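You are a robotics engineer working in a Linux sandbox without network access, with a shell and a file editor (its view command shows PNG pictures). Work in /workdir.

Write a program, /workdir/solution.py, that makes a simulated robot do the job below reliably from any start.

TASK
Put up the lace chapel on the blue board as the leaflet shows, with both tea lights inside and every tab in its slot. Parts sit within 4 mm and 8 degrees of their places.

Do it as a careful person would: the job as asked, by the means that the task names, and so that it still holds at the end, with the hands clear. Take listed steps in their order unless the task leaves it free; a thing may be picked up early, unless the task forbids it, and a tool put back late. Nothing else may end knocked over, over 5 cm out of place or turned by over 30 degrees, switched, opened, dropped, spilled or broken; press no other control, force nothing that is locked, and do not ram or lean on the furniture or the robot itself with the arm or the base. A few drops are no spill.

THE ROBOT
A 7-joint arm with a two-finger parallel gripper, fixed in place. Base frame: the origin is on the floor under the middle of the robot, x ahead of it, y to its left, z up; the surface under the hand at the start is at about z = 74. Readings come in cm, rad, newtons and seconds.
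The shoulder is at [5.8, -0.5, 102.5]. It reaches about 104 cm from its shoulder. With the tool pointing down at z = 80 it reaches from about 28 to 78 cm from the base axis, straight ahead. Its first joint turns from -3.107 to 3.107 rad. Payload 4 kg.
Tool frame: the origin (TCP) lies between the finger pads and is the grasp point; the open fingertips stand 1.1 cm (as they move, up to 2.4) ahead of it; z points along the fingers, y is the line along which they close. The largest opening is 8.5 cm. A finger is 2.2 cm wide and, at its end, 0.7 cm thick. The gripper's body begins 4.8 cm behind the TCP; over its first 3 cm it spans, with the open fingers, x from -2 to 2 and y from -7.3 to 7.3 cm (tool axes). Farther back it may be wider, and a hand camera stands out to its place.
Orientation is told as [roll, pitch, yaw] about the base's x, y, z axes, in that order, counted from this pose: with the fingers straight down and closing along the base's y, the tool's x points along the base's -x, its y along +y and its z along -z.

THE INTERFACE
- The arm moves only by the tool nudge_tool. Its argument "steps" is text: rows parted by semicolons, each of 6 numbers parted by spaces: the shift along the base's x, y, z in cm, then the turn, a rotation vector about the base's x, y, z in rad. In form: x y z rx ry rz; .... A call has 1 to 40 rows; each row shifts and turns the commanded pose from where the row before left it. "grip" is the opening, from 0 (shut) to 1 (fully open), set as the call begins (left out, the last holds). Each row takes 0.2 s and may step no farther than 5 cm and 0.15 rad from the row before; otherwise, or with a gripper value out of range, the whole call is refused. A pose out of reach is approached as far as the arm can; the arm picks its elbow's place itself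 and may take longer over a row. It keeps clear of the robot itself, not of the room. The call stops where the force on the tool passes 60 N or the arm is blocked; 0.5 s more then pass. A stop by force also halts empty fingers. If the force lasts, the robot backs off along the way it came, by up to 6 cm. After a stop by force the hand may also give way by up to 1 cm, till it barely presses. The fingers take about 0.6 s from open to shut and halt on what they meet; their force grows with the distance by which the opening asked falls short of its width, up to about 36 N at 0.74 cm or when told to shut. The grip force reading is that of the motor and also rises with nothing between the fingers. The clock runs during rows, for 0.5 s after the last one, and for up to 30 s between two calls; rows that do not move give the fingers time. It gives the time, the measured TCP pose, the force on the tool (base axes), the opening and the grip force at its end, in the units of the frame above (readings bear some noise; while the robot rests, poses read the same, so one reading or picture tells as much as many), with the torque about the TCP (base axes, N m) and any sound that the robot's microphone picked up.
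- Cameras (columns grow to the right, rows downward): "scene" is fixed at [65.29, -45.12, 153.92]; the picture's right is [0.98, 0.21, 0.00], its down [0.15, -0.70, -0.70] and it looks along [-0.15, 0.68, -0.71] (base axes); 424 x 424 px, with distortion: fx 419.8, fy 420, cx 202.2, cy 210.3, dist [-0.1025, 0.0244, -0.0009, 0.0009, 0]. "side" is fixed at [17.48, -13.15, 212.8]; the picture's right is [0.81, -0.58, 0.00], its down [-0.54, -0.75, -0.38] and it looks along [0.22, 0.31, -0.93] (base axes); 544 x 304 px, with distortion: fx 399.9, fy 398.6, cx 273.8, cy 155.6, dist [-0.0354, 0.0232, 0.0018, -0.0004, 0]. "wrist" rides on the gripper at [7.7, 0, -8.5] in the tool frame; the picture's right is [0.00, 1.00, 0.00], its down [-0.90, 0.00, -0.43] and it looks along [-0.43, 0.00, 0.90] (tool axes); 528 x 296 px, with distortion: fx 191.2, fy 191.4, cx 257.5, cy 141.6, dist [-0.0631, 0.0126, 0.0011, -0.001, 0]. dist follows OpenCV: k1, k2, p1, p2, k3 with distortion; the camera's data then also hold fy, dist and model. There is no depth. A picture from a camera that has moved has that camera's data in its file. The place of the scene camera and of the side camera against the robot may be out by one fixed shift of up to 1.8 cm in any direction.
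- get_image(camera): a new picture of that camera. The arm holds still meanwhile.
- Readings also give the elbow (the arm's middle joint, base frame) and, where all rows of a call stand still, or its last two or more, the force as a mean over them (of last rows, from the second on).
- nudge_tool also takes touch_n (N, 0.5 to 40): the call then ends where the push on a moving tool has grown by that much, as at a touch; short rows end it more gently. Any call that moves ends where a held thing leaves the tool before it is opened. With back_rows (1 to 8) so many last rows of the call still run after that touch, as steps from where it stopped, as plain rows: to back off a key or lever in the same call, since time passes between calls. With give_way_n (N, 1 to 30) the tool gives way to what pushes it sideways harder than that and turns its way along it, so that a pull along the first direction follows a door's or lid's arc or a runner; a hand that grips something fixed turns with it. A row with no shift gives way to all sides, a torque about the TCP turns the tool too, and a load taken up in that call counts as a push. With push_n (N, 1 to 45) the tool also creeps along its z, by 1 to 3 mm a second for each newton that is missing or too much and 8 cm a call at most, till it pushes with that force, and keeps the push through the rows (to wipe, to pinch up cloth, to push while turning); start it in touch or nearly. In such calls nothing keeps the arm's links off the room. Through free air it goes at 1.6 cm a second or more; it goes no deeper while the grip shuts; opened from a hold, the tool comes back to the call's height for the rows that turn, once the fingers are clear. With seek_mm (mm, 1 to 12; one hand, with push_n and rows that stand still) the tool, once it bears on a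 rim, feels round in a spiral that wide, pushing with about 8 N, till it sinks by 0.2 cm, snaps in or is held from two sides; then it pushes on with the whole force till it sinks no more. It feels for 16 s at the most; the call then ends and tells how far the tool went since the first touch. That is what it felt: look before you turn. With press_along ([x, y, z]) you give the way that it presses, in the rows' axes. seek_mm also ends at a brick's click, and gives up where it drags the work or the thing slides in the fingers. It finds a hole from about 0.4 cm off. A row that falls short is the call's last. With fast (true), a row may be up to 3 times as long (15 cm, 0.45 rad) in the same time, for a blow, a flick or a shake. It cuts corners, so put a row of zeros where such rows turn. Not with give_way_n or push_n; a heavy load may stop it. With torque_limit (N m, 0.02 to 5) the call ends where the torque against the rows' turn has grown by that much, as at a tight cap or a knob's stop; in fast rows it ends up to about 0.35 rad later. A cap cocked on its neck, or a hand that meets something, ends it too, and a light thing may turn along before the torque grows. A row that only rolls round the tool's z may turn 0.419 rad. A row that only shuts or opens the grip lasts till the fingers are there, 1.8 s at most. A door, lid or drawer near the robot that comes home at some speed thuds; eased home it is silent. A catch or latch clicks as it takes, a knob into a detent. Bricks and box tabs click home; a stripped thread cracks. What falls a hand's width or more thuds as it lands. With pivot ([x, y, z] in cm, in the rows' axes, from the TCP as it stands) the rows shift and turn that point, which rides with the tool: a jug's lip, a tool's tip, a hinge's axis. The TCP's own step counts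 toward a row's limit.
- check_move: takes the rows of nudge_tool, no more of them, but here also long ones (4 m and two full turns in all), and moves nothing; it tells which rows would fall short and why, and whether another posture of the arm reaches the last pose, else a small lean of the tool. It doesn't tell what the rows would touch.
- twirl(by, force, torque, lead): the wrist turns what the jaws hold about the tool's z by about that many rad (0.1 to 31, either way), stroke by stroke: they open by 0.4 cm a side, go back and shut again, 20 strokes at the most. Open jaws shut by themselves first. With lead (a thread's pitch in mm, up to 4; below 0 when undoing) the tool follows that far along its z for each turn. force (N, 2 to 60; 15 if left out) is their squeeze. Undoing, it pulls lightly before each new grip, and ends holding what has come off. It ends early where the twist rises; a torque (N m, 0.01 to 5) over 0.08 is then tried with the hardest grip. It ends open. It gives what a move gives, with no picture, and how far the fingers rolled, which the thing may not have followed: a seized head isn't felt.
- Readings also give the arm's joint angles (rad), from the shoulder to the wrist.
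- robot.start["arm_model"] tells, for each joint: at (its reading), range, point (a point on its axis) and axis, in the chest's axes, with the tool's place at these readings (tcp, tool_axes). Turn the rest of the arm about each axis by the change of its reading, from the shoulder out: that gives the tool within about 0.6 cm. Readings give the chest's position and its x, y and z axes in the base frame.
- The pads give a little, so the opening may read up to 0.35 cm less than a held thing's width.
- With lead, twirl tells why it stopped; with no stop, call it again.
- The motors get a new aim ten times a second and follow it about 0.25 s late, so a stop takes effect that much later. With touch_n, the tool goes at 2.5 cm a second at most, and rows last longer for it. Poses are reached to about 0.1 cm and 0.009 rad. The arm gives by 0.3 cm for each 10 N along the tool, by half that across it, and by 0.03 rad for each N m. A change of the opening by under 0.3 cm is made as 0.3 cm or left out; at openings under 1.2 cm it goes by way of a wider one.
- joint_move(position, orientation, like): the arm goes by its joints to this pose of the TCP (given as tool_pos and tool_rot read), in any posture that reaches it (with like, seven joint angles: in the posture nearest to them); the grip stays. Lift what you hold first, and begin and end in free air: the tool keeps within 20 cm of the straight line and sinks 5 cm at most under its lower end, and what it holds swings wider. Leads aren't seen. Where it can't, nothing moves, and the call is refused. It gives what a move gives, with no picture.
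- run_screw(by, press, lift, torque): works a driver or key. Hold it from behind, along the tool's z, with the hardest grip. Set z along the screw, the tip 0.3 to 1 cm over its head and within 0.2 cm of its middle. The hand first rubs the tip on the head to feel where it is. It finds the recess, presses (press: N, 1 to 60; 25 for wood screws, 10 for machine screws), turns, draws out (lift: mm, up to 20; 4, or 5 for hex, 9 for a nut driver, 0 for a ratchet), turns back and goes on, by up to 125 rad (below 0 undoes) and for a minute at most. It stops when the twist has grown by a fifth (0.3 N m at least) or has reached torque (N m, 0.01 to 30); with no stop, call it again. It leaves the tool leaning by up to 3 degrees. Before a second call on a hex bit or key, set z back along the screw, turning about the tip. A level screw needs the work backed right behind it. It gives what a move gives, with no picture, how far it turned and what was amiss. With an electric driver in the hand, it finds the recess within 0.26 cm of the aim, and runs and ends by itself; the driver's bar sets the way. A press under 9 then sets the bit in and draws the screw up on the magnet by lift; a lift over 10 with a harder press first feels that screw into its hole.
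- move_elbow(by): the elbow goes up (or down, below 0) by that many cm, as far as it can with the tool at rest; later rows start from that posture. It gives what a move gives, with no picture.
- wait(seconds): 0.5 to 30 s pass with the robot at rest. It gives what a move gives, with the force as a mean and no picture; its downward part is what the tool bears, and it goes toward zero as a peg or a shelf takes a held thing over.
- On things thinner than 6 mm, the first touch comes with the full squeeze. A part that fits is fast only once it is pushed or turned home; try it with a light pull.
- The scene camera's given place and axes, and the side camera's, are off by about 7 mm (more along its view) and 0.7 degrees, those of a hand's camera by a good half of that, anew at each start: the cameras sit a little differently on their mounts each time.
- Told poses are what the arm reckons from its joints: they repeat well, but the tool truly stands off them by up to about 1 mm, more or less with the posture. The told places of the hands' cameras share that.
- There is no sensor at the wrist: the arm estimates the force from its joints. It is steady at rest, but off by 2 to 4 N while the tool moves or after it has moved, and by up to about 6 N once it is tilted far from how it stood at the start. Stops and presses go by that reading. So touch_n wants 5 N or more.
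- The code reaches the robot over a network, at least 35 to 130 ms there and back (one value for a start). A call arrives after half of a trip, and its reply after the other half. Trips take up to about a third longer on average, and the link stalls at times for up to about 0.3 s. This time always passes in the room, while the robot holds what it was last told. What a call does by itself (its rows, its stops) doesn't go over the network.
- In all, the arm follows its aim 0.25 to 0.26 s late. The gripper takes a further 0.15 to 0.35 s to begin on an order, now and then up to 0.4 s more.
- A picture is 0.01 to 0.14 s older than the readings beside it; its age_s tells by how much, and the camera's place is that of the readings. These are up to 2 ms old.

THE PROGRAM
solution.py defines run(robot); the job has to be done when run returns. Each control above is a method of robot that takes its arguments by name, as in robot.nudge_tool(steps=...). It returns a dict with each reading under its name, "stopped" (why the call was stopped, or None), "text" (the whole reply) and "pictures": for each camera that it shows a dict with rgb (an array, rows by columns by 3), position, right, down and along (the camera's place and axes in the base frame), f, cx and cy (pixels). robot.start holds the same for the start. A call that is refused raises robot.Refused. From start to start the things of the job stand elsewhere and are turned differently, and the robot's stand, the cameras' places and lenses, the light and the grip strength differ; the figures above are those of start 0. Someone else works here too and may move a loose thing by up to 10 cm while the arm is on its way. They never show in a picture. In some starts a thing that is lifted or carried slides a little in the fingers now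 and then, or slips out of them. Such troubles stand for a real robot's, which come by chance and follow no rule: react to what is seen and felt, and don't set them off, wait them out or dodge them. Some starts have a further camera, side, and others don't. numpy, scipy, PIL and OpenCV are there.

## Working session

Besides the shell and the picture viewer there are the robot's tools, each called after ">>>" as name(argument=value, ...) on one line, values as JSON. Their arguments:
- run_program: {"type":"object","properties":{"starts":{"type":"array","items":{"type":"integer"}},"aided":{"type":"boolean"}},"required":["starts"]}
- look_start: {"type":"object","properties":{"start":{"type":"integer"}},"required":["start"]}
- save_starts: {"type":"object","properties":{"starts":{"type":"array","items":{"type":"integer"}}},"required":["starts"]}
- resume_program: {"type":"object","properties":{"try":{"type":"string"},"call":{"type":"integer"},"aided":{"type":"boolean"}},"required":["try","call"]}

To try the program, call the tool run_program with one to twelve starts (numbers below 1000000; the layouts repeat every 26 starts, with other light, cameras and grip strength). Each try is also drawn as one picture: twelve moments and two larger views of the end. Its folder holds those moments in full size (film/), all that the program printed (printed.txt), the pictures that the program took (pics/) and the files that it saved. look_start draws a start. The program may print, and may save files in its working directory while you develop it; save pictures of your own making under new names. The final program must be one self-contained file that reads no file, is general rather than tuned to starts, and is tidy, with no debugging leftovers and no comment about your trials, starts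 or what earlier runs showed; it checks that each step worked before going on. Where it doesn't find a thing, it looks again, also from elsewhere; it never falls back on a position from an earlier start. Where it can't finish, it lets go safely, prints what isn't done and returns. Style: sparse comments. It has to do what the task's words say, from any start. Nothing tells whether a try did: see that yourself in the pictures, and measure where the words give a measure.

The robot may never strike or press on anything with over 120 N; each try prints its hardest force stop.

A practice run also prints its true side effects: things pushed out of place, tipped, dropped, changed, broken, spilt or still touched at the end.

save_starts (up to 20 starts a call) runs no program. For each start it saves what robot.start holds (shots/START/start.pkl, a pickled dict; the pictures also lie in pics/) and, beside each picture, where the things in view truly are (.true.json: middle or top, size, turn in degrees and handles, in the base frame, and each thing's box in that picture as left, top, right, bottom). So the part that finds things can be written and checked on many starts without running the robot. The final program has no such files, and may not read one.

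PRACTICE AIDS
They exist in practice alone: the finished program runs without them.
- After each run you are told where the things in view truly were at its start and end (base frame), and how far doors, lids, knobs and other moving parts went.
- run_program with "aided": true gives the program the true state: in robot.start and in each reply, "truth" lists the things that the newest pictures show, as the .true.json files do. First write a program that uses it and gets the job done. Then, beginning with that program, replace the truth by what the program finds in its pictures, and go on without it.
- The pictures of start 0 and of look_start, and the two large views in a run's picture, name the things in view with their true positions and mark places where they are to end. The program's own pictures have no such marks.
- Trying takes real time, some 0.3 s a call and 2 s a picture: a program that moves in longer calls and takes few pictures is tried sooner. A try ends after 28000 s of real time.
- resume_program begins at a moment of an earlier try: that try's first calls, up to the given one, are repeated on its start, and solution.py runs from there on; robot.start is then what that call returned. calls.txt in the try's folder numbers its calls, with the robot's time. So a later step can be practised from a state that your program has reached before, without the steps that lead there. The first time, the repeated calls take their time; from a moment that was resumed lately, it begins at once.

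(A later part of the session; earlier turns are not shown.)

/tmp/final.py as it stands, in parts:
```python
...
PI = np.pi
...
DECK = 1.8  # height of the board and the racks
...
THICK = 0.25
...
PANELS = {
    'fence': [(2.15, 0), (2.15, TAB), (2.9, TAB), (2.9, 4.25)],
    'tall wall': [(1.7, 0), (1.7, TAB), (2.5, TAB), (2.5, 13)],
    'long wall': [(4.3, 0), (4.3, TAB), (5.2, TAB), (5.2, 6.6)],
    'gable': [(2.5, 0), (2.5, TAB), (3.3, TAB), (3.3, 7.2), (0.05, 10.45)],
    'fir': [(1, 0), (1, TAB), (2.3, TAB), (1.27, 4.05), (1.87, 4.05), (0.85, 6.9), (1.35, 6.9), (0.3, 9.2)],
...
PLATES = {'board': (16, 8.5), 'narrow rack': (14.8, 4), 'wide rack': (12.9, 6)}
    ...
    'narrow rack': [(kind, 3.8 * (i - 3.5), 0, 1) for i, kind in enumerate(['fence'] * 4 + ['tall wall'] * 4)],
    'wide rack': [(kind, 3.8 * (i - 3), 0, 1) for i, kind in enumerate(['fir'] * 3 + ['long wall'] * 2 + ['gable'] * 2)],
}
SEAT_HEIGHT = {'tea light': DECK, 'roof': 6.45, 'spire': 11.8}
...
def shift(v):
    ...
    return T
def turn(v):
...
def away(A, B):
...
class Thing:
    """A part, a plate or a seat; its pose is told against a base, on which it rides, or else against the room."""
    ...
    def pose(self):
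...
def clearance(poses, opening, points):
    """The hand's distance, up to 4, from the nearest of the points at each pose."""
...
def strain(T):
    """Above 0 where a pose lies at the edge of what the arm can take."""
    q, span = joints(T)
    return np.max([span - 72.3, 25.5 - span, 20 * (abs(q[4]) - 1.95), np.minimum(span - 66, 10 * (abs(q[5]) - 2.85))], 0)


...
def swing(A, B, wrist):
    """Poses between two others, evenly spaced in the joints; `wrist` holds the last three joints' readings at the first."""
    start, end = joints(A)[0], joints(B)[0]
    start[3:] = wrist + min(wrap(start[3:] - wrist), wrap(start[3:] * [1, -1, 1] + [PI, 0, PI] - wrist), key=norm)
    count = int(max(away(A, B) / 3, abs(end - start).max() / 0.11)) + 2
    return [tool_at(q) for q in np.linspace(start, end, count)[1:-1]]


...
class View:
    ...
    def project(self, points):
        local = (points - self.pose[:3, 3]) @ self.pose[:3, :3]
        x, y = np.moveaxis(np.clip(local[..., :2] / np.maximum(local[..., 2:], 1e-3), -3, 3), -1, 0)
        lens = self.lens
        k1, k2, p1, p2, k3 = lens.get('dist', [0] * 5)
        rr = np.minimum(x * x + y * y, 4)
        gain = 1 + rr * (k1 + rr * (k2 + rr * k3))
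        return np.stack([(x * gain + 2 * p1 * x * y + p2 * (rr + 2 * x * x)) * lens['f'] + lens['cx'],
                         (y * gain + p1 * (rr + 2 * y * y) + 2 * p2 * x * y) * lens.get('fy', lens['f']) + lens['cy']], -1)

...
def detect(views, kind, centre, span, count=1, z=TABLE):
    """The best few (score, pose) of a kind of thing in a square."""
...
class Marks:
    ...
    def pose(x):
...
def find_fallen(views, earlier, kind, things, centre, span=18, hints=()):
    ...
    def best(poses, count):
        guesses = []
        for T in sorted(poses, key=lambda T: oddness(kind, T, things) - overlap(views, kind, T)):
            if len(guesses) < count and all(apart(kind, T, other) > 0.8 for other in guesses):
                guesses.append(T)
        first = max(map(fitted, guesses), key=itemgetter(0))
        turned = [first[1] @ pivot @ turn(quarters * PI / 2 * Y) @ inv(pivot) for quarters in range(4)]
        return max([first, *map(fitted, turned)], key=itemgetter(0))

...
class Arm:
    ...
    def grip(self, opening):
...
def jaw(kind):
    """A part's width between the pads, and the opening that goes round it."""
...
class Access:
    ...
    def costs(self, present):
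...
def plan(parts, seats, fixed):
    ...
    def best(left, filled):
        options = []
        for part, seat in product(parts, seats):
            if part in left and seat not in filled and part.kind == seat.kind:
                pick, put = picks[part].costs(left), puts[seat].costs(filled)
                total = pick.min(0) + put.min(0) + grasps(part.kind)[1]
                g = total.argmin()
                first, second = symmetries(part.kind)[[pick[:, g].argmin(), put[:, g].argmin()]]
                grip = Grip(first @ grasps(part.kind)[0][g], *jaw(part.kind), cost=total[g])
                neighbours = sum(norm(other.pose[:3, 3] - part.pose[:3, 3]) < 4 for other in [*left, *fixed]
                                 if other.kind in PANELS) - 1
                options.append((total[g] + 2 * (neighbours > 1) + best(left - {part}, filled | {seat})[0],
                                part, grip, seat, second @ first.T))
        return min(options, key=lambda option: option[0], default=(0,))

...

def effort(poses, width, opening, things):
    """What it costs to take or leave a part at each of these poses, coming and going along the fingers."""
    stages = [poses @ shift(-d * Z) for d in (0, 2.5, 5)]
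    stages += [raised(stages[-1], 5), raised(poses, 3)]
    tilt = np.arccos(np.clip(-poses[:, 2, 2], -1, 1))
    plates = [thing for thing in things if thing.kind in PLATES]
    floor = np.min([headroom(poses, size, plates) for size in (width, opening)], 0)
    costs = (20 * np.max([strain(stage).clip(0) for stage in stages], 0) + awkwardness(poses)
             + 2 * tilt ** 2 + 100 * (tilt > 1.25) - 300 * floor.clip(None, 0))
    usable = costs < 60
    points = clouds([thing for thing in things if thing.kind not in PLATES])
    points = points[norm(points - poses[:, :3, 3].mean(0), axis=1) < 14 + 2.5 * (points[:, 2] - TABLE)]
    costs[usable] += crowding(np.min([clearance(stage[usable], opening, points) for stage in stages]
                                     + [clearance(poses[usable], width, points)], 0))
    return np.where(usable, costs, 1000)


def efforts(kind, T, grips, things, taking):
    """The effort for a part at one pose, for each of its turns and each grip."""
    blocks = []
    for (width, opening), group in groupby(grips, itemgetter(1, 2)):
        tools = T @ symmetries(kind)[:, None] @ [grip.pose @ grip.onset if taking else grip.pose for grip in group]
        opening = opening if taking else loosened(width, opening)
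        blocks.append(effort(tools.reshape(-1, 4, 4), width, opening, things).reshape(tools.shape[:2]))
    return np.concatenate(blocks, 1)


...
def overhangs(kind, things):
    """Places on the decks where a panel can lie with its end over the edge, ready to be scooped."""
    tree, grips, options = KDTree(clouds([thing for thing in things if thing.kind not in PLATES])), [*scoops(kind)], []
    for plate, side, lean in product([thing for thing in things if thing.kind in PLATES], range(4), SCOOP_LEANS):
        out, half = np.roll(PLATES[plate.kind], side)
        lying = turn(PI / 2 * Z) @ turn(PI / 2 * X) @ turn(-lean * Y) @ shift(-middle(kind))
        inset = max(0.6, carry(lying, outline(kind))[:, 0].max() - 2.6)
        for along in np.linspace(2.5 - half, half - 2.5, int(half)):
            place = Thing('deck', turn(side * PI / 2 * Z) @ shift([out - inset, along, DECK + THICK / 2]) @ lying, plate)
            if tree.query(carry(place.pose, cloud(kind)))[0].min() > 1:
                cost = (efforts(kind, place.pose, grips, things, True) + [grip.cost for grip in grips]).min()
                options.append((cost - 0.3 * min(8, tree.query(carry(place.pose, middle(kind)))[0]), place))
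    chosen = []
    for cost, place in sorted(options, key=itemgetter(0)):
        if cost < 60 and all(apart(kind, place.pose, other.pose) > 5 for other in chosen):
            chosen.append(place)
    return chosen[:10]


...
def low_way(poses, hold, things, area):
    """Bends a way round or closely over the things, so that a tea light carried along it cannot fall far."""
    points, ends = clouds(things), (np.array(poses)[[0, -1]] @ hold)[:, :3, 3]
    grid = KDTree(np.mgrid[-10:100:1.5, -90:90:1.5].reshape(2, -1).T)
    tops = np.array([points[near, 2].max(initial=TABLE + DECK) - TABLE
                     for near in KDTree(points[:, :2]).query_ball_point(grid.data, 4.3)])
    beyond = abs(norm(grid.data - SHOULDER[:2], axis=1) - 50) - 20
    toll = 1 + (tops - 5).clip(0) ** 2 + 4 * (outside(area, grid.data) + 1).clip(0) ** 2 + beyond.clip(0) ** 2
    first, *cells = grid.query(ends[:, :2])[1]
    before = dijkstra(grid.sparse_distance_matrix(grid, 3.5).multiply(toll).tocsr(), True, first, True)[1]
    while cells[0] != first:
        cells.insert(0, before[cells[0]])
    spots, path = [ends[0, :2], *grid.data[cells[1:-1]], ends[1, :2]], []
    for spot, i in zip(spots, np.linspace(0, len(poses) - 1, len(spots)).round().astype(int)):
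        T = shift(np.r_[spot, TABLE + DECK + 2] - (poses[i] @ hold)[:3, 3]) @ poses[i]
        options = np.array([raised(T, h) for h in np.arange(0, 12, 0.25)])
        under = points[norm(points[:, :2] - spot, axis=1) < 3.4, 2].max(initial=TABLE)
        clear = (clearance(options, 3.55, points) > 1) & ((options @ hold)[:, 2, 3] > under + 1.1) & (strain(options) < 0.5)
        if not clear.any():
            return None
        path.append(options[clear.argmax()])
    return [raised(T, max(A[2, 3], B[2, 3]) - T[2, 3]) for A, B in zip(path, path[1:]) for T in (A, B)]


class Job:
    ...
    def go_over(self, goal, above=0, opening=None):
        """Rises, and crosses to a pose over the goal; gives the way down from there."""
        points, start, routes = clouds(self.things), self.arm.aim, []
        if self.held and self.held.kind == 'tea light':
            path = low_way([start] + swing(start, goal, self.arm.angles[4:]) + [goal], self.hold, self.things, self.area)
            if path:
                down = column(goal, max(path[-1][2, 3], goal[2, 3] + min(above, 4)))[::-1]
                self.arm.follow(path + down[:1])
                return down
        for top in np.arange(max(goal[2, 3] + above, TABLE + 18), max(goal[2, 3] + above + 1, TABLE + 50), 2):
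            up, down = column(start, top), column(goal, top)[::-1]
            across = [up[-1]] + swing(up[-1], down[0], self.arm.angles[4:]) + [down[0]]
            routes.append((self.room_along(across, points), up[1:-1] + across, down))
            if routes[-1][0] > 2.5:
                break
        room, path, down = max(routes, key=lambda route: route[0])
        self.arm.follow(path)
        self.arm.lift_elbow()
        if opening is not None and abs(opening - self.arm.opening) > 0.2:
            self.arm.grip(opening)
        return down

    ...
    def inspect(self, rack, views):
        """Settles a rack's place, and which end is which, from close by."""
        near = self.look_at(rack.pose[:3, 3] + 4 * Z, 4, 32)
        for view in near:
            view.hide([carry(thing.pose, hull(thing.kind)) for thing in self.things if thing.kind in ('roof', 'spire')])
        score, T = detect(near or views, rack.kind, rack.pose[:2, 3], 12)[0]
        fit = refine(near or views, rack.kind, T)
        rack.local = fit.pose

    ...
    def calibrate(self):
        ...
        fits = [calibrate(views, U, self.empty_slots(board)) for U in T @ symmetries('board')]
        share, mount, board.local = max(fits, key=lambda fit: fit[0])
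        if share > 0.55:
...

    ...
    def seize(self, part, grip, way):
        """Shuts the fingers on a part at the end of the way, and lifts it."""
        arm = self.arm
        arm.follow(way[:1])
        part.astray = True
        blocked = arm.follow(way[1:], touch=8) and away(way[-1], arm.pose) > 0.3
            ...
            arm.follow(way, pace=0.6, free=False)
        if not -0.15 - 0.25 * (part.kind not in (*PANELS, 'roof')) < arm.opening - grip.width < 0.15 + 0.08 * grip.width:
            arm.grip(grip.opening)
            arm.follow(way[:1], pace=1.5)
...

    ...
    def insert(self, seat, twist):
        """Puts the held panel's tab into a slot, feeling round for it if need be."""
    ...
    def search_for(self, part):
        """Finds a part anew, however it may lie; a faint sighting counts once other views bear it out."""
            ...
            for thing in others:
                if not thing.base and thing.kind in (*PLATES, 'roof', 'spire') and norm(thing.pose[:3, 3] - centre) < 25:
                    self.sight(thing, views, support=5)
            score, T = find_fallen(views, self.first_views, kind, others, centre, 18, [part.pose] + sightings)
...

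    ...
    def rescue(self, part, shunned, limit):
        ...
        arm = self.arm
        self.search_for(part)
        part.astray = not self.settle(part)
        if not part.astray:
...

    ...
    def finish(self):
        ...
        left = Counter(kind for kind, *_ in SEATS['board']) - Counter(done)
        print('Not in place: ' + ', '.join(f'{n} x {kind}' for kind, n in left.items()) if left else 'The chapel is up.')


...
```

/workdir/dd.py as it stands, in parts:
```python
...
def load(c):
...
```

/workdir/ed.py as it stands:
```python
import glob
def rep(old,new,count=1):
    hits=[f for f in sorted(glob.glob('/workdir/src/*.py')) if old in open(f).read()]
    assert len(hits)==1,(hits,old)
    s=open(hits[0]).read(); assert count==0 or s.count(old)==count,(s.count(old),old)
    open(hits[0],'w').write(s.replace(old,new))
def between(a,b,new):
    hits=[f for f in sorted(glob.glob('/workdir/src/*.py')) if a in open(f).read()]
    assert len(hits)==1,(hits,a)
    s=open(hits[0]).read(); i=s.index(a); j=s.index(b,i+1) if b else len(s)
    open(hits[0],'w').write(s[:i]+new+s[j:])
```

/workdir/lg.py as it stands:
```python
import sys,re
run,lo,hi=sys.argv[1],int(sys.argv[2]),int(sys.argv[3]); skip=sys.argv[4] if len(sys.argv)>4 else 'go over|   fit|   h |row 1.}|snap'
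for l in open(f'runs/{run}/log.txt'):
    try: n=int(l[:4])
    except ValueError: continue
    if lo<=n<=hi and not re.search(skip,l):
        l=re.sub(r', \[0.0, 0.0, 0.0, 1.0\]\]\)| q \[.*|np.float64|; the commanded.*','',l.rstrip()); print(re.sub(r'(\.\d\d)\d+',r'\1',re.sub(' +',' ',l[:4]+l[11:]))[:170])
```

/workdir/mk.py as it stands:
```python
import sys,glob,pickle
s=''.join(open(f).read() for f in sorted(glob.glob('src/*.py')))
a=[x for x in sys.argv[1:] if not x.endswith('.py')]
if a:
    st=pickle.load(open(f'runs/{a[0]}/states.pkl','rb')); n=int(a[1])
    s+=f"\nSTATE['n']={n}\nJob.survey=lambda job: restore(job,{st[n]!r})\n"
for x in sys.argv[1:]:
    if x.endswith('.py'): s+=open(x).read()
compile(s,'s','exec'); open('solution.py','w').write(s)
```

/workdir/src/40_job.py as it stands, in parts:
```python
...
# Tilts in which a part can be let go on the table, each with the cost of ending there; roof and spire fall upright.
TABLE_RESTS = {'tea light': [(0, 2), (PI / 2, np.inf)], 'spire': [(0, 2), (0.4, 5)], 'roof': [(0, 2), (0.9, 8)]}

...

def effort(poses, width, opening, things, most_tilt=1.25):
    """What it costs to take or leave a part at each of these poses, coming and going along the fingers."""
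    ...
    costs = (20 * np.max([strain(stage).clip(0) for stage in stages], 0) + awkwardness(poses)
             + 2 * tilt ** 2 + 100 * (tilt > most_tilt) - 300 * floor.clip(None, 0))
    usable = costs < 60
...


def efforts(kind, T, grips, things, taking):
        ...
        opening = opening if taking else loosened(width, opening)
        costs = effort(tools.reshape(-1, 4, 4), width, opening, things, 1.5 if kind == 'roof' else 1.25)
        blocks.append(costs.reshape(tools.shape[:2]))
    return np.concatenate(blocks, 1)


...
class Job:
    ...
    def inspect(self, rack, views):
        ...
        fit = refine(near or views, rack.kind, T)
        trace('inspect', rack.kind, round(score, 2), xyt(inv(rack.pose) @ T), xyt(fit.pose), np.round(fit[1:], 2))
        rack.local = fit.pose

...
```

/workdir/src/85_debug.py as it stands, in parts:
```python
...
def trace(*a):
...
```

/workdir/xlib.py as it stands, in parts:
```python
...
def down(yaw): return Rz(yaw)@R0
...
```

```bash
cd /workdir; for s in 125 128 130 300 303 347; do echo "== $s"; grep -E "LAY|FOUND|RESCUE|PUSH|TROUBLE|GAVE|DONE|!!|gripped|SET" runs/031_start$s/log.txt | cut -c1-230 | head -16; done
```

```text
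== 125
  29   50.4 !! {'out of reach, approached as far as the arm can': 'row 1'}
  42   86.0 !! {'out of reach, approached as far as the arm can': 'row 1'}
  45   98.0 !! {'out of reach, approached as far as the arm can': 'row 1'}
  56  115.4 gripped 1.48 [ 0.035 -0.029 -0.038  0.005 -0.     0.001] [ 0.8 -0.6 -0.3] q [ 1.363  0.627 -0.093  1.742  0.077  0.771  0.   ]
  58  117.2 LAY spire 3.425869903328827
  80  158.2 !! {'out of reach, approached as far as the arm can': 'row 1'}
  81  158.2 FOUND 1.69 ('spire', [[-0.328, 0.08, -0.941, 20.055], [0.032, 0.997, 0.074, 46.167], [0.944, -0.006, -0.329, 77.611], [0.0, 0.0, 0.0, 1.0]])
  81  158.2 RESCUE cost 10.4 = pick 6.7 (own 5.6) put 3.8 then 0.0 w (1.45, 3.2) at [1.5 0.  8.4] dir [-0.93  0.   -0.36] to spire board
  86  178.8 gripped 1.56 [-0.027  0.016  0.073 -0.001 -0.     0.002] [-0.2 -1.   1.4] q [ 1.688  0.977 -0.276  1.634  0.983  1.164  0.485]
  91  192.4 !! {'out of reach, approached as far as the arm can': 'row 1'}
 107  206.7 SET spire left -1.53
 126  241.2 FOUND 1.36 ('spire', [[0.866, 0.499, 0.02, 61.547], [-0.5, 0.866, 0.034, 24.76], [-0.0, -0.039, 0.999, 75.571], [0.0, 0.0, 0.0, 1.0]])
 126  241.2 RESCUE cost 0.0 = pick 0.0 (own 0.0) put 0.0 then 0.0 w (1.45, 3.2) at [-0.  -0.   9.3] dir [ 0.  0. -1.] to spire board
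 131  261.0 gripped 1.48 [ 0.069 -0.045  0.159  0.004 -0.001  0.   ] [ 1.4 -3.8  1.8] q [ 0.347  0.92  -0.188  1.063  0.182  1.204 -0.073]
 150  278.6 SET spire left -1.51
 169  309.6 FOUND 0.61 ('spire', [[-0.01, -0.78, 0.625, 58.89], [-0.204, 0.614, 0.763, 22.769], [-0.979, -0.12, -0.166, 79.334], [0.0, 0.0, 0.0, 1.0]])
== 128
  17   39.5 !! {'out of reach, approached as far as the arm can': 'row 1'}
  30   54.1 !! {'out of reach, approached as far as the arm can': 'row 1'}
  47  100.1 !! {'out of reach, approached as far as the arm can': 'row 1'}
  53  108.4 GAVE UP the spire was moved
  61  119.6 gripped 0.24 [-0.028 -0.018 -0.004 -0.005 -0.002  0.002] [-0.5 -0.5 -1.3] q [ 0.276  0.986 -0.101  1.03   0.101  1.129 -0.998]
  63  121.4 LAY roof 3.5180739000503856
  85  169.4 !! {'out of reach, approached as far as the arm can': 'row 1'}
  86  169.4 FOUND 1.83 ('roof', [[-0.946, 0.318, -0.069, 54.06], [-0.325, -0.927, 0.188, 17.204], [-0.004, 0.201, 0.98, 74.863], [0.0, 0.0, 0.0, 1.0]])
  86  169.4 RESCUE cost 0.1 = pick 0.1 (own 0.0) put 0.0 then 0.0 w (0.25, 1.3) at [-0.   0.   7.5] dir [ 0.  0. -1.] to roof board
  91  186.1 gripped 0.24 [-0.047 -0.038 -0.015  0.001 -0.001 -0.002] [-0.6 -1.8  0.7] q [ 0.545  0.735  0.089  1.576  0.183  0.864 -0.271]
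 110  206.8 SET roof left -1.58
 129  233.6 FOUND 1.47 ('roof', [[0.994, 0.105, 0.004, 50.107], [-0.105, 0.994, -0.017, -7.992], [-0.006, 0.016, 1.0, 75.607], [0.0, 0.0, 0.0, 1.0]])
 129  233.6 RESCUE cost 0.0 = pick 0.0 (own 0.0) put 0.0 then 0.0 w (0.25, 1.3) at [-0.   0.   7.5] dir [ 0.  0. -1.] to roof board
 134  251.4 gripped 0.24 [ 0.05  -0.012  0.039 -0.006 -0.002 -0.001] [-1.4 -1.2  1.6] q [ 0.019  0.607  0.314  1.805 -0.269  0.777  0.328]
 153  268.9 SET roof left -1.49
 168  292.6 !! {'out of reach, approached as far as the arm can': 'row 1'}
== 130
  29   48.3 !! {'out of reach, approached as far as the arm can': 'row 1'}
  38   73.7 !! {'out of reach, approached as far as the arm can': 'row 1'}
  45   87.7 !! {'out of reach, approached as far as the arm can': 'row 1'}
  48   94.0 !! {'out of reach, approached as far as the arm can': 'row 1'}
  57  109.9 gripped 1.48 [ 0.023  0.013  0.022 -0.004 -0.    -0.001] [-0.8  0.3 -0.1] q [ 1.484  0.614 -0.103  1.765  0.087  0.77  -0.021]
  59  111.5 LAY spire 3.43042976802878
  60  118.7 !! {'out of reach, approached as far as the arm can': "row 32 (row 32: the arm would meet the robot's body; short by 0.9 cm and 0.087 rad)"}
  60  118.7 GAVE UP a pose was out of reach
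  63  128.8 !! {'stopped': 'stopped in row 9: the force on the tool passed its limit at 79 N (the readings are from after the stop); the commanded pose is now the measured one'}
  63  128.8 GAVE UP stopped in row 9: the force on the tool passed its limit at 79 N (the readings are from after the stop)
  65  132.9 !! {'out of reach, approached as far as the arm can': 'row 1'}
== 300
  17   39.5 !! {'out of reach, approached as far as the arm can': 'row 1'}
  30   52.9 !! {'out of reach, approached as far as the arm can': 'row 1'}
  39   77.9 !! {'out of reach, approached as far as the arm can': 'row 1'}
  48   94.8 !! {'out of reach, approached as far as the arm can': 'row 1'}
  57  110.2 gripped 1.47 [ 0.01  -0.013  0.002  0.002 -0.002  0.002] [-0.9 -1.3  1.1] q [ 0.22   0.449 -0.281  2.14   0.22   0.578 -0.051]
  59  111.8 LAY spire 4.775412823168528
  61  119.4 !! {'out of reach, approached as far as the arm can': 'row 1'}
  68  132.2 !! {'out of reach, approached as far as the arm can': 'row 1'}
  83  158.6 FOUND 1.68 ('spire', [[0.003, 1.0, 0.013, 59.726], [0.343, -0.013, 0.939, -6.988], [0.939, 0.002, -0.343, 77.608], [0.0, 0.0, 0.0, 1.0]])
  83  158.6 RESCUE cost 15.7 = pick 7.4 (own 6.5) put 3.3 then 5.0 w (1.45, 3.2) at [1.9 0.  8. ] dir [-0.99  0.   -0.12] to table table
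  88  183.2 gripped 1.47 [-0.006  0.002  0.025 -0.002 -0.002  0.001] [ 0.2 -1.   3.9] q [ 0.162  0.967 -0.202  1.417  0.724  1.056  0.806]
  93  195.6 !! {'out of reach, approached as far as the arm can': 'row 1'}
 102  204.0 SET table left -0.12
 121  238.8 !! {'out of reach, approached as far as the arm can': 'row 1'}
 122  238.8 FOUND 1.74 ('spire', [[-1.0, 0.007, 0.016, 47.996], [-0.006, -1.0, 0.03, -1.644], [0.017, 0.03, 0.999, 74.021], [0.0, 0.0, 0.0, 1.0]])
 122  238.8 DONE spire [[-1.0, 0.01, 0.0, 48.0], [-0.01, -1.0, 0.0, -1.64], [0.0, 0.0, 1.0, 74.0], [0.0, 0.0, 0.0, 1.0]]
== 303
  29   49.2 !! {'out of reach, approached as far as the arm can': 'row 1'}
  37   78.0 !! {'out of reach, approached as far as the arm can': 'row 1'}
  40   85.7 !! {'out of reach, approached as far as the arm can': 'row 1'}
  45   99.6 !! {'out of reach, approached as far as the arm can': 'row 1'}
  48  106.2 !! {'out of reach, approached as far as the arm can': 'row 1'}
  59  124.6 gripped 1.48 [-0.009 -0.006 -0.028 -0.004 -0.001 -0.004] [ 2.6 -2.   0.9] q [ 1.328  0.916  0.066  1.11  -0.056  1.121 -0.459]
  61  126.3 LAY spire 3.505520519163871
  75  155.5 !! {'out of reach, approached as far as the arm can': 'row 1'}
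  78  159.3 !! {'out of reach, approached as far as the arm can': 'row 1'}
  81  169.3 !! {'out of reach, approached as far as the arm can': 'row 1'}
  86  176.0 FOUND 1.66 ('spire', [[-0.341, 0.039, -0.939, 25.071], [0.02, 0.999, 0.034, 53.878], [0.94, -0.007, -0.342, 77.592], [0.0, 0.0, 0.0, 1.0]])
  86  176.0 RESCUE cost 15.2 = pick 7.1 (own 6.5) put 3.1 then 5.0 w (1.45, 3.2) at [1.9 0.  8. ] dir [-0.99  0.   -0.12] to table table
  88  189.8 !! {'out of reach, approached as far as the arm can': 'row 1'}
  92  196.6 gripped 1.48 [ 0.041 -0.     0.042 -0.001 -0.001 -0.004] [ 1.8 -2.2  1.4] q [ 1.468  0.962 -0.281  1.457  0.855  1.014  0.892]
  97  209.7 !! {'out of reach, approached as far as the arm can': 'row 1'}
 106  219.4 SET table left -0.14
== 347
  17   39.7 !! {'out of reach, approached as far as the arm can': 'row 1'}
  28   50.8 !! {'out of reach, approached as far as the arm can': 'row 1'}
  31   54.9 !! {'out of reach, approached as far as the arm can': 'row 1'}
  44   89.2 !! {'out of reach, approached as far as the arm can': 'row 1'}
  57  111.5 gripped 1.49 [ 0.048 -0.035  0.022 -0.     0.005  0.002] [ 1.3 -0.2  1.2] q [ 0.232  0.581 -0.075  1.831  0.061  0.737  0.082]
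  59  113.1 LAY spire 3.5353421979055355
  81  155.2 FOUND 1.63 ('spire', [[-0.25, 0.631, -0.734, 49.632], [0.205, 0.776, 0.597, 6.054], [0.946, -0.001, -0.323, 77.524], [0.0, 0.0, 0.0, 1.0]])
  81  155.2 RESCUE cost 10.5 = pick 6.6 (own 5.6) put 3.9 then 0.0 w (1.45, 3.2) at [1.5 0.  8.4] dir [-0.93  0.   -0.36] to spire board
  86  173.8 gripped 1.49 [ 0.035 -0.037 -0.009  0.001 -0.001  0.001] [ 1.1 -0.2 -1.5] q [ 0.634  0.833 -0.269  2.267  1.583  0.895  0.096]
 106  197.9 SET spire left -1.60
 115  217.6 !! {'out of reach, approached as far as the arm can': 'row 1'}
 126  233.7 FOUND 1.22 ('spire', [[-0.997, -0.075, 0.032, 50.221], [0.075, -0.997, 0.019, -27.567], [0.031, 0.021, 0.999, 75.599], [0.0, 0.0, 0.0, 1.0]])
 126  233.7 RESCUE cost 0.0 = pick 0.0 (own 0.0) put 0.0 then 0.0 w (1.45, 3.2) at [-0.  -0.   9.3] dir [ 0.  0. -1.] to spire board
 131  256.4 gripped 1.49 [-0.013 -0.12   0.209 -0.004 -0.005 -0.002] [ 0.  -1.6  1.9] q [-0.33   0.719  0.349  1.503 -0.232  0.974  0.065]
 150  272.9 SET spire left -1.52
 159  287.4 !! {'out of reach, approached as far as the arm can': 'row 1'}
```

```bash
cd /workdir; python3 lg.py 031_start130 56 70 | cut -c1-220; python3 - <<'EOF'
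import pickle,numpy as np
c=pickle.load(open('/workdir/runs/031_start130/calls.pkl','rb'))
for n,name,k,o in c[57:66]:
    print(n,name,{a:(len(b.split(';')) if a=='steps' else b) for a,b in k.items()},o.get('tool_pos'),o.get('tool_rot'),o.get('joint angles'),o.get('elbow'),o.get('force'))
EOF
for s in 300 303 347 125; do echo == $s; grep -E "LAY roof" -A400 runs/031_start$s/log.txt | grep -E "LAY|FOUND|RESCUE|PUSH|TROUBLE|GAVE|DONE|stopped|gripped|SET" | cut -c1-200 | head -8; done
```

```text
 57 gripped 1.48 [ 0.02 0.01 0.02 -0.00 -0. -0.00] [-0.8 0.3 -0.1]
 58 sight spire n 38 support 13.8 share 0.94 [ 6.71 45.75 36.02] moved [ 0.05 0. -0.07]
 59 LAY spire 3.43
 60 !! {'out of reach, approached as far as the arm can': "row 32 (row 32: the arm would meet the robot's body; short by 0.9 cm and 0.08 rad)"}
 60 GAVE UP a pose was out of reach
 60 plan cost 0.0
 62 sight roof n 43 support 12.1 share 1.00 [29.18 52.2 68.1 ] moved [ 0.03 0. -0.06]
 63 !! {'stopped': 'stopped in row 9: the force on the tool passed its limit at 79 N (the readings are from after the stop)
 63 GAVE UP stopped in row 9: the force on the tool passed its limit at 79 N (the readings are from after the stop)
58 get_image {'camera': 'wrist'} None None None None None
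59 nudge_tool {'steps': 5} [6.75, 45.75, 85.89] [0.0, -0.002, -1.531] [1.477, 0.572, -0.112, 1.738, 0.082, 0.838, -0.016] [8.71, 22.59, 137.9] [-0.6, 0.6, -1.2]
60 nudge_tool {'steps': 35} [14.01, 37.76, 93.91] [-1.135, -0.792, 1.78] [1.953, 0.75, -0.361, 2.379, 1.45, 1.517, 0.747] [-4.09, 26.71, 133.4] [0.3, 1.8, -2.7]
61 nudge_tool {'steps': 30} [29.3, 52.11, 99.98] [-0.002, -0.004, -1.955] [0.932, 0.717, -0.478, 1.033, 0.307, 1.457, -0.154] [22.9, 21.69, 134.4] [-1.2, 0.2, -1.0]
62 get_image {'camera': 'wrist'} None None None None None
63 nudge_tool {'steps': 9} [29.33, 52.47, 89.72] [0.007, 0.023, -1.951] [0.918, 0.784, -0.463, 1.257, 0.36, 1.157, -0.209] [24.42, 23.09, 132.49] [-1.3, -0.1, 3.5]
64 nudge_tool {'steps': 12} [6.66, 45.67, 95.92] [0.002, -0.009, -1.532] [1.15, 0.513, -0.623, 1.574, 0.318, 1.166, -0.232] [14.89, 18.3, 139.31] [-0.7, 1.2, -0.5]
65 move_elbow {'by': 30} [6.66, 45.67, 95.92] [0.002, -0.009, -1.534] [1.206, 0.492, -0.529, 1.576, 0.265, 1.154, -0.185] [13.62, 18.11, 139.7] [-1.0, 1.2, 0.0]
66 nudge_tool {'steps': 5} [6.68, 45.71, 87.28] [-0.002, 0.0, -1.526] [1.234, 0.599, -0.483, 1.717, 0.339, 0.908, -0.239] [14.29, 22.0, 137.39] [0.2, -0.9, -0.4]
== 300
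 132  260.3 LAY roof 3.5657726262882203
 154  308.6 FOUND 1.87 ('roof', [[-0.923, 0.386, -0.001, 63.95], [-0.386, -0.923, -0.001, -4.964], [-0.001, -0.001, 1.0, 73.968], [0.0, 0.0, 0.0, 1.0]])
 154  308.6 DONE roof [[-0.92, 0.39, 0.0, 63.95], [-0.39, -0.92, 0.0, -4.96], [0.0, 0.0, 1.0, 74.0], [0.0, 0.0, 0.0, 1.0]]
== 303
 137  274.7 LAY roof 3.490186996527728
 161  324.5 FOUND 1.81 ('roof', [[-0.414, 0.891, -0.187, 30.424], [-0.91, -0.407, 0.078, 54.349], [-0.006, 0.202, 0.979, 74.904], [0.0, 0.0, 0.0, 1.0]])
 161  324.5 RESCUE cost 0.4 = pick 0.1 (own 0.0) put 0.3 then 0.0 w (0.25, 1.3) at [-0.   0.   7.5] dir [ 0.  0. -1.] to roof board
 166  340.9 gripped 0.23 [-0.002  0.009 -0.068 -0.003  0.003  0.001] [ 3.5 -1.9  0.5] q [ 1.215  0.904 -0.124  1.201  0.337  1.093 -0.312]
 185  364.1 SET roof left -1.46
 205  398.9 FOUND 1.56 ('roof', [[0.706, 0.707, 0.029, 57.409], [-0.708, 0.706, 0.015, 31.987], [-0.009, -0.031, 0.999, 75.58], [0.0, 0.0, 0.0, 1.0]])
 205  398.9 RESCUE cost 0.5 = pick 0.3 (own 0.0) put 0.3 then 0.0 w (0.25, 1.3) at [-0.   0.   7.5] dir [ 0.  0. -1.] to roof board
 210  419.4 gripped 0.23 [-0.041 -0.02   0.082  0.005 -0.002 -0.004] [ 2.1 -2.2  1.9] q [ 0.682  0.922  0.284  1.117 -0.25   1.162 -1.19 ]
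== 347
2122 4024.7 LAY roof 3.535961918355011
2144 4069.0 FOUND 1.56 ('roof', [[-0.997, 0.078, -0.017, 54.692], [-0.079, -0.975, 0.207, 2.736], [-0.001, 0.208, 0.978, 74.763], [0.0, 0.0, 0.0, 1.0]])
2144 4069.0 RESCUE cost 0.3 = pick 0.2 (own 0.1) put 0.1 then 0.0 w (0.25, 1.3) at [0.1 0.  7.5] dir [-0.06  0.   -1.  ] to roof board
2149 4087.8 gripped 0.24 [-0.056  0.012 -0.014  0.002 -0.     0.   ] [ 2.7 -2.8 -0.4] q [ 0.475  0.682  0.387  1.745 -0.044  0.709 -0.054]
2173 4116.2 SET roof left -1.50
2192 4140.6 FOUND 1.32 ('roof', [[-0.997, -0.077, -0.015, 39.542], [0.076, -0.997, 0.018, -26.524], [-0.016, 0.017, 1.0, 75.765], [0.0, 0.0, 0.0, 1.0]])
2192 4140.6 RESCUE cost 0.6 = pick 0.4 (own 0.3) put 0.1 then 0.0 w (0.25, 1.3) at [0.2 0.  7.6] dir [-0.13  0.   -0.99] to roof board
2197 4155.2 gripped 0.24 [-0.027  0.015  0.065  0.001 -0.    -0.   ] [ 2.3 -3.4  0.2] q [-0.663  0.492  0.091  2.021 -0.244  0.518  0.871]
== 125
2002 3787.8 LAY roof 3.534168682338293
2025 3835.9 FOUND 1.86 ('roof', [[0.378, -0.907, -0.188, 28.41], [0.926, 0.37, 0.075, 45.905], [0.002, -0.202, 0.979, 74.897], [0.0, 0.0, 0.0, 1.0]])
2025 3835.9 RESCUE cost 0.3 = pick 0.2 (own 0.1) put 0.1 then 0.0 w (0.25, 1.3) at [0.1 0.  7.5] dir [-0.06  0.   -1.  ] to roof board
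2030 3854.1 gripped 0.23 [-0.034 -0.046  0.022 -0.003 -0.001  0.003] [-1.6 -2.   2.5] q [ 1.553  0.721  0.45   1.674 -0.126  0.745  0.07 ]
2050 3878.4 SET roof left -1.55
2074 3916.5 FOUND 1.38 ('roof', [[-0.508, 0.861, -0.02, 55.66], [-0.862, -0.508, 0.002, 15.801], [-0.008, 0.018, 1.0, 75.769], [0.0, 0.0, 0.0, 1.0]])
2074 3916.5 RESCUE cost 0.6 = pick 0.5 (own 0.3) put 0.1 then 0.0 w (0.25, 1.3) at [0.2 0.  7.6] dir [-0.13  0.   -0.99] to roof board
2079 3932.1 gripped 0.23 [ 0.032  0.01   0.007  0.004 -0.002 -0.   ] [-1.4 -3.5  0.8] q [ 0.192  0.66  -0.091  1.679 -0.051  0.693  0.817]
```

View /workdir/runs/031_start130/film.png

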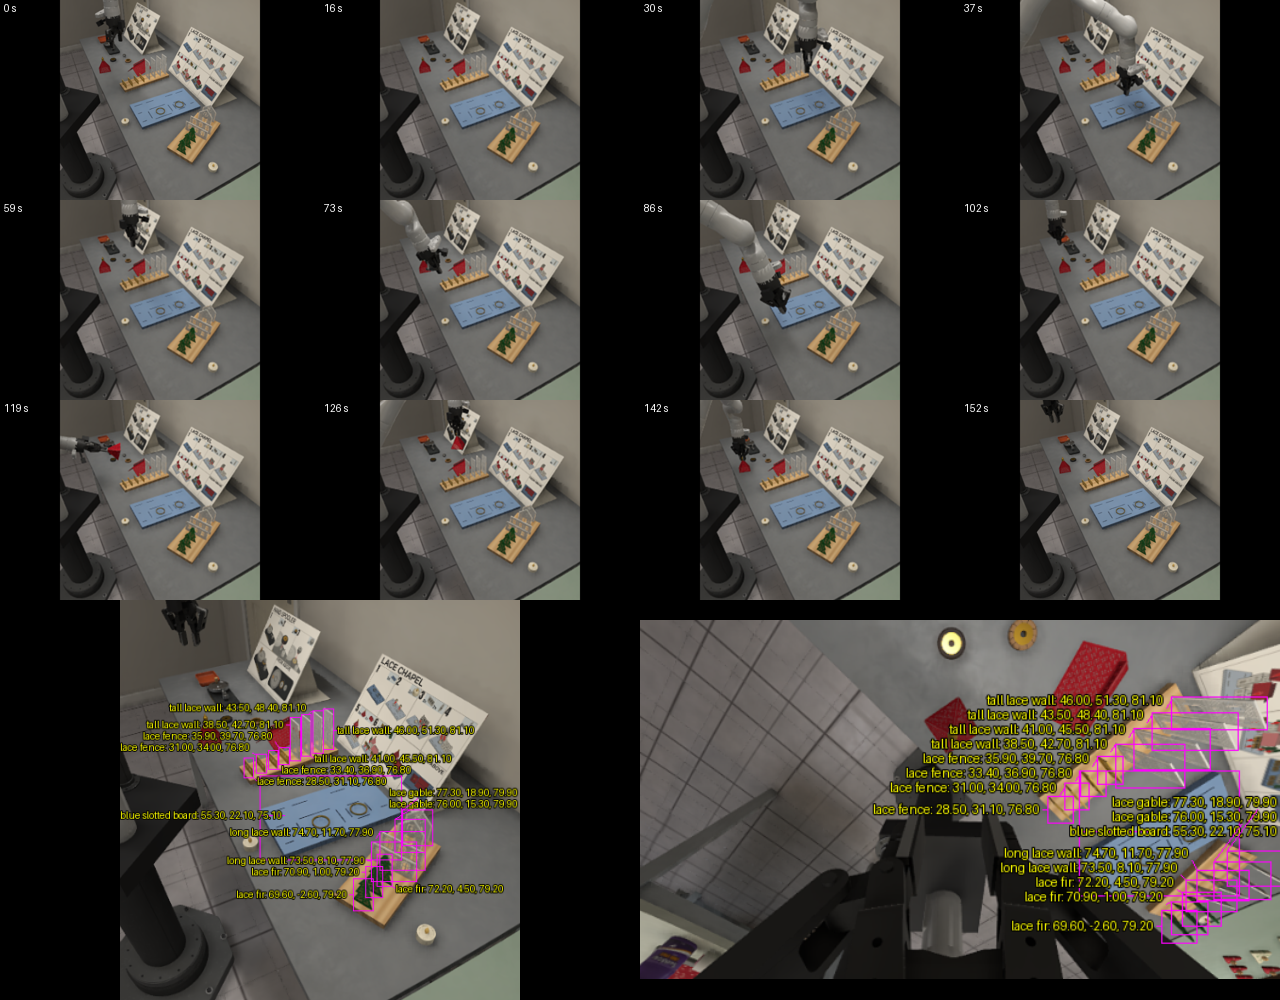

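```bash
cd /workdir; grep -l "robot's body" runs/*/log.txt | wc -l; python3 - <<'EOF'
import pickle,glob,numpy as np,subprocess
from scipy.spatial.transform import Rotation as R
fs=subprocess.getoutput('grep -l "robot\'s body" runs/*/log.txt').split()
for f in fs:
    try: c=pickle.load(open(f.replace('log.txt','calls.pkl'),'rb'))
    except Exception as e: continue
    for n,name,k,o in c:
        if "robot's body" in o.get('text',''):
            z=R.from_euler('xyz',o['tool_rot']).apply([0,0,-1]); w=np.array(o['tool_pos'])-30.95*z
            print(f[5:18],n,'tcp',o['tool_pos'],'wrist',w.round(1),'elbow',o['elbow'],o['joint angles'],[v for a,v in o.items() if 'reach' in a][0][-40:])
EOF
```

```text
7
018_start5/lo 281 tcp [2.45, 10.25, 96.01] wrist [  2.4  10.1 127. ] elbow [17.61, -13.91, 140.5] [2.238, -0.447, 0.182, 2.459, 0.091, 1.122, -2.217] ot's body; short by 0.6 cm and 0.07 rad)
018_start5/lo 282 tcp [1.65, 15.22, 95.08] wrist [ -1.3  11.6 125.7] elbow [15.79, -8.69, 142.49] [2.375, -0.319, 0.169, 2.45, 0.243, 0.983, -1.922] t's body; short by 0.8 cm and 0.087 rad)
018_start5/lo 283 tcp [1.66, 15.21, 95.09] wrist [ -1.3  11.6 125.7] elbow [15.9, -8.79, 142.4] [2.375, -0.321, 0.169, 2.452, 0.243, 0.983, -1.923] t's body; short by 2.9 cm and 0.052 rad)
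018_start5/lo 284 tcp [1.68, 15.2, 99.36] wrist [ -1.3  11.5 129.9] elbow [17.98, -10.49, 141.4] [2.389, -0.391, 0.159, 2.332, 0.227, 1.173, -1.906] ot's body; short by 0.7 cm and 0.07 rad)
018_start5/lo 305 tcp [2.6, 21.39, 109.17] wrist [  2.7  19.9 140.1] elbow [-8.5, -9.5, 140.8] [0.539, -0.415, -0.695, 1.916, -0.283, 1.508, 0.614] t's body; short by 1.0 cm and 0.035 rad)
018_start5/lo 306 tcp [-1.86, 26.53, 108.73] wrist [ -2.   28.2 139.6] elbow [7.1, -1.5, 144.48] [1.888, -0.042, 0.045, 1.77, -0.01, 1.468, -0.243] ot's body; short by 2.4 cm and 0.07 rad)
018_start5/lo 308 tcp [-10.32, -4.87, 99.54] wrist [ -2.5  -9.9 129.1] elbow [-17.89, 17.31, 132.51] [-0.651, -0.785, 0.639, 2.377, 0.585, 1.719, -1.761] t's body; short by 0.4 cm and 0.017 rad)
018_start5/lo 310 tcp [-2.03, 26.89, 103.34] wrist [ -3.   26.5 134.3] elbow [10.19, -0.2, 144.4] [2.906, -0.11, 0.932, 1.967, 0.129, 1.244, -0.665] t's body; short by 1.1 cm and 0.035 rad)
018_start5/lo 311 tcp [-2.35, 26.82, 109.3] wrist [ -3.3  27.4 140.2] elbow [10.68, -0.4, 144.31] [2.882, -0.122, 0.883, 1.78, 0.115, 1.47, -0.606] ot's body; short by 0.4 cm and 0.07 rad)
018_start5/lo 312 tcp [-1.15, 27.54, 108.84] wrist [ -2.7  29.  139.7] elbow [8.59, 0.09, 144.5] [2.859, -0.072, 0.946, 1.766, 0.091, 1.48, -0.454] ot's body; short by 1.5 cm and 0.07 rad)
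018_start5/lo 316 tcp [12.59, -9.43, 99.1] wrist [ 11.9  -8.7 130. ] elbow [-12.71, 8.8, 139.1] [-0.466, -0.517, 0.241, 2.374, 0.129, 1.239, 1.815] t's body; short by 1.7 cm and 0.052 rad)
018_start5/lo 332 tcp [6.75, 22.29, 97.06] wrist [  2.3  19.8 127.6] elbow [-0.6, -7.2, 143.4] [0.754, -0.223, -0.787, 2.262, -0.021, 0.953, -0.145] t's body; short by 1.2 cm and 0.035 rad)
018_start5/lo 399 tcp [-6.33, 24.64, 97.53] wrist [ -6.7  28.  128.3] elbow [12.49, 8.01, 143.31] [0.984, 0.26, -1.204, 1.995, 0.209, 1.155, -1.08] ot's body; short by 1.7 cm and 0.07 rad)
018_start5/lo 426 tcp [3.62, 17.73, 111.52] wrist [  3.8  17.2 142.5] elbow [-10.61, -10.59, 139.7] [0.536, -0.48, -0.564, 1.887, -0.264, 1.653, 0.721] t's body; short by 1.2 cm and 0.052 rad)
018_start5/lo 428 tcp [-11.24, 1.71, 98.96] wrist [ -2.8 -15.5 123.2] elbow [-5.79, 9.7, 141.71] [-0.74, -0.384, 1.021, 2.457, 0.628, 1.571, -2.749] t's body; short by 0.8 cm and 0.052 rad)
018_start5/lo 429 tcp [-11.25, 1.68, 98.97] wrist [ -2.8 -15.6 123.2] elbow [-5.8, 9.58, 141.71] [-0.738, -0.382, 1.021, 2.457, 0.628, 1.571, -2.749] bot's body; short by 1.6 cm and 0.0 rad)
018_start5/lo 430 tcp [-11.25, 1.68, 98.97] wrist [ -2.8 -15.6 123.2] elbow [-5.8, 9.58, 141.71] [-0.74, -0.382, 1.021, 2.457, 0.628, 1.571, -2.749] bot's body; short by 1.5 cm and 0.0 rad)
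018_start5/lo 431 tcp [-11.25, 1.68, 98.97] wrist [ -2.8 -15.6 123.2] elbow [-5.8, 9.58, 141.71] [-0.74, -0.382, 1.021, 2.457, 0.628, 1.571, -2.749] bot's body; short by 1.6 cm and 0.0 rad)
018_start5/lo 432 tcp [-11.25, 1.68, 98.97] wrist [ -2.8 -15.6 123.2] elbow [-5.8, 9.58, 141.71] [-0.738, -0.382, 1.021, 2.457, 0.628, 1.571, -2.749] bot's body; short by 1.8 cm and 0.0 rad)
018_start5/lo 433 tcp [-11.25, 1.68, 98.97] wrist [ -2.8 -15.6 123.2] elbow [-5.8, 9.58, 141.71] [-0.74, -0.382, 1.021, 2.457, 0.628, 1.571, -2.749] bot's body; short by 1.8 cm and 0.0 rad)
018_start5/lo 434 tcp [-11.25, 1.68, 98.97] wrist [ -2.8 -15.6 123.2] elbow [-5.8, 9.58, 141.71] [-0.74, -0.382, 1.021, 2.457, 0.628, 1.571, -2.749] bot's body; short by 1.3 cm and 0.0 rad)
021_start5/lo 1522 tcp [5.48, 63.59, 85.32] wrist [-11.3  62.9 111.3] elbow [-5.59, 34.49, 123.59] [1.909, 1.042, 0.183, 0.937, 0.419, 1.311, 0.391] t's body; short by 0.6 cm and 0.052 rad)
024_start135/ 585 tcp [0.63, 34.26, 92.14] wrist [ -0.8  23.9 121.3] elbow [7.7, 4.31, 144.3] [1.323, 0.117, -0.565, 2.299, 0.475, 0.473, -0.234] t's body; short by 0.3 cm and 0.052 rad)
031_start130/ 60 tcp [14.01, 37.76, 93.91] wrist [-11.5  22.8 103.1] elbow [-4.09, 26.71, 133.4] [1.953, 0.75, -0.361, 2.379, 1.45, 1.517, 0.747] t's body; short by 0.9 cm and 0.087 rad)
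```

```bash
cd /workdir; rm -rf runs/031_*/pics runs/031_*/view*.pkl; cat > /tmp/e.py <<'EOF'
import sys; sys.path.insert(0,'/workdir')
from ed import *
rep('''def effort(poses, width, opening, things, most_tilt=1.25):''','''def effort(poses, width, opening, things):''')
rep('100 * (tilt > most_tilt)','100 * (tilt > 1.25)')
rep('''        costs = effort(tools.reshape(-1, 4, 4), width, opening, things, 1.5 if kind == 'roof' else 1.25)
        blocks.append(costs.reshape(tools.shape[:2]))
''','''        blocks.append(effort(tools.reshape(-1, 4, 4), width, opening, things).reshape(tools.shape[:2]))
''')
rep("(0.9, 8)]","(1.1, 8)]")
rep("""    'wide rack': [(kind, 3.8 * (i - 3), 0, 1) for i, kind in enumerate(['fir'] * 3 + ['long wall'] * 2 + ['gable'] * 2)],""",
"""    'wide rack': [(kind, 3.8 * (i - 3), 0, 1)
                  for i, kind in enumerate(['fir'] * 3 + ['long wall'] * 2 + ['gable'] * 2)],""")
rep("""    return np.max([span - 72.3, 25.5 - span, 20 * (abs(q[4]) - 1.95), np.minimum(span - 66, 10 * (abs(q[5]) - 2.85))], 0)""",
"""    wound = np.minimum(span - 66, 10 * (abs(q[5]) - 2.85))
    return np.max([span - 72.3, 25.5 - span, 20 * (abs(q[4]) - 1.95), wound], 0)""")
rep('''"""Poses between two others, evenly spaced in the joints; `wrist` holds the last three joints' readings at the first."""''',
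'''"""Poses between two others, evenly spaced in the joints; `wrist` holds the last three joints' readings at A."""''')
rep("""        return np.stack([(x * gain + 2 * p1 * x * y + p2 * (rr + 2 * x * x)) * lens['f'] + lens['cx'],
                         (y * gain + p1 * (rr + 2 * y * y) + 2 * p2 * x * y) * lens.get('fy', lens['f']) + lens['cy']], -1)""",
"""        u = x * gain + 2 * p1 * x * y + p2 * (rr + 2 * x * x)
        v = y * gain + 2 * p2 * x * y + p1 * (rr + 2 * y * y)
        return np.stack([u * lens['f'] + lens['cx'], v * lens.get('fy', lens['f']) + lens['cy']], -1)""")
rep("""            place = Thing('deck', turn(side * PI / 2 * Z) @ shift([out - inset, along, DECK + THICK / 2]) @ lying, plate)
""","""            spot = turn(side * PI / 2 * Z) @ shift([out - inset, along, DECK + THICK / 2])
            place = Thing('deck', spot @ lying, plate)
""")
rep("""        clear = (clearance(options, 3.55, points) > 1) & ((options @ hold)[:, 2, 3] > under + 1.1) & (strain(options) < 0.5)
""","""        clear = ((clearance(options, jaw('tea light')[0], points) > 1) & ((options @ hold)[:, 2, 3] > under + 1.1)
                 & (strain(options) < 0.5))
""")
rep("""            path = low_way([start] + swing(start, goal, self.arm.angles[4:]) + [goal], self.hold, self.things, self.area)
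""","""            path = low_way([start, *swing(start, goal, self.arm.angles[4:]), goal], self.hold, self.things, self.area)
""")
rep("""        room, path, down = max(routes, key=lambda route: route[0])
        trace('go over z %.1f room %.1f strain %.1f' % (down[0][2, 3], room, strain""","""        _, path, down = max(routes, key=itemgetter(0))
        trace('go over z %.1f room %.1f strain %.1f' % (down[0][2, 3], max(r[0] for r in routes), strain""")
rep("""        score, T = detect(near or views, rack.kind, rack.pose[:2, 3], 12)[0]
""","""        T = detect(near or views, rack.kind, rack.pose[:2, 3], 12)[0][1]
""")
rep("trace('inspect', rack.kind, round(score, 2), ","trace('inspect', rack.kind, ")
rep("""        if not -0.15 - 0.25 * (part.kind not in (*PANELS, 'roof')) < arm.opening - grip.width < 0.15 + 0.08 * grip.width:
""","""        give = 0.4 if part.kind in ('tea light', 'spire') else 0.15
        if not -give < arm.opening - grip.width < 0.15 + 0.08 * grip.width:
""")
rep("""                if not thing.base and thing.kind in (*PLATES, 'roof', 'spire') and norm(thing.pose[:3, 3] - centre) < 25:
""","""                if not thing.base and thing.kind in (*PLATES, 'roof', 'spire') and away(thing.pose, shift(centre)) < 25:
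""")
rep("""        arm = self.arm
        self.search_for(part)
""","""        self.search_for(part)
""")
rep("""        print('Not in place: ' + ', '.join(f'{n} x {kind}' for kind, n in left.items()) if left else 'The chapel is up.')""",
"""        missing = ', '.join(f'{count} x {kind}' for kind, count in left.items())
        print(f'Not in place: {missing}' if missing else 'The chapel is up.')""")
rep("key=lambda option: option[0], default","key=itemgetter(0), default")
rep("key=lambda fit: fit[0])","key=itemgetter(0))")
EOF
python3 /tmp/e.py; python3 fin.py /tmp/final.py; timeout 500 python3 sy.py | grep roof; python3 mk.py; df -h /workdir | tail -1; du -sh runs
```

```text
unused score in search
unused score in search
1800 lines
roof 0.9 RESCUE cost 1000.1 = pick 1000.0 (own 0.0) put 0.1 then 0.0 w (0.25, 1.3) at [-0.   0.   7.5] dir [ 0.  0. -1.] to roof board
roof 6.0 RESCUE cost 1000.1 = pick 1000.0 (own 0.0) put 0.1 then 0.0 w (0.25, 1.3) at [-0.   0.   7.5] dir [ 0.  0. -1.] to roof board
roof 5.2 RESCUE cost 1000.0 = pick 1000.0 (own 0.0) put 0.0 then 0.0 w (0.25, 1.3) at [-0.   0.   7.5] dir [ 0.  0. -1.] to roof board
roof 2.6 RESCUE cost 1000.0 = pick 1000.0 (own 0.0) put 0.0 then 0.0 w (0.25, 1.3) at [-0.   0.   7.5] dir [ 0.  0. -1.] to roof board
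roof 4.7 RESCUE cost 1000.0 = pick 1000.0 (own 0.0) put 0.0 then 0.0 w (0.25, 1.3) at [-0.   0.   7.5] dir [ 0.  0. -1.] to roof board
roof 3.4 RESCUE cost 1000.0 = pick 1000.0 (own 0.0) put 0.0 then 0.0 w (0.25, 1.3) at [-0.   0.   7.5] dir [ 0.  0. -1.] to roof board
/dev/vda        252G  4.3G   77G   6% /
2.5G	runs
```

```bash
cd /workdir; sed -i 's/(1.1, 8)\]/(1.15, 8)]/' src/40_job.py; timeout 500 python3 sy.py | grep roof | cut -c1-90; python3 fin.py /tmp/final.py; python3 mk.py
```

```text
roof 0.9 RESCUE cost 17.4 = pick 6.1 (own 6.0) put 3.3 then 8.0 w (0.25, 1.3) at [ 0.  5. 
roof 6.0 RESCUE cost 26.5 = pick 6.4 (own 6.0) put 12.2 then 8.0 w (0.25, 1.3) at [ 0.  5.
roof 5.2 RESCUE cost 17.8 = pick 6.3 (own 6.0) put 3.5 then 8.0 w (0.25, 1.3) at [ 0.  5. 
roof 2.6 RESCUE cost 17.9 = pick 6.9 (own 6.0) put 3.0 then 8.0 w (0.25, 1.3) at [ 0.  5. 
roof 4.7 RESCUE cost 19.5 = pick 7.0 (own 6.0) put 4.5 then 8.0 w (0.25, 1.3) at [ 0.  5. 
roof 3.4 RESCUE cost 18.3 = pick 6.9 (own 6.0) put 3.4 then 8.0 w (0.25, 1.3) at [ 0.  5. 
unused score in search
unused score in search
1800 lines
```

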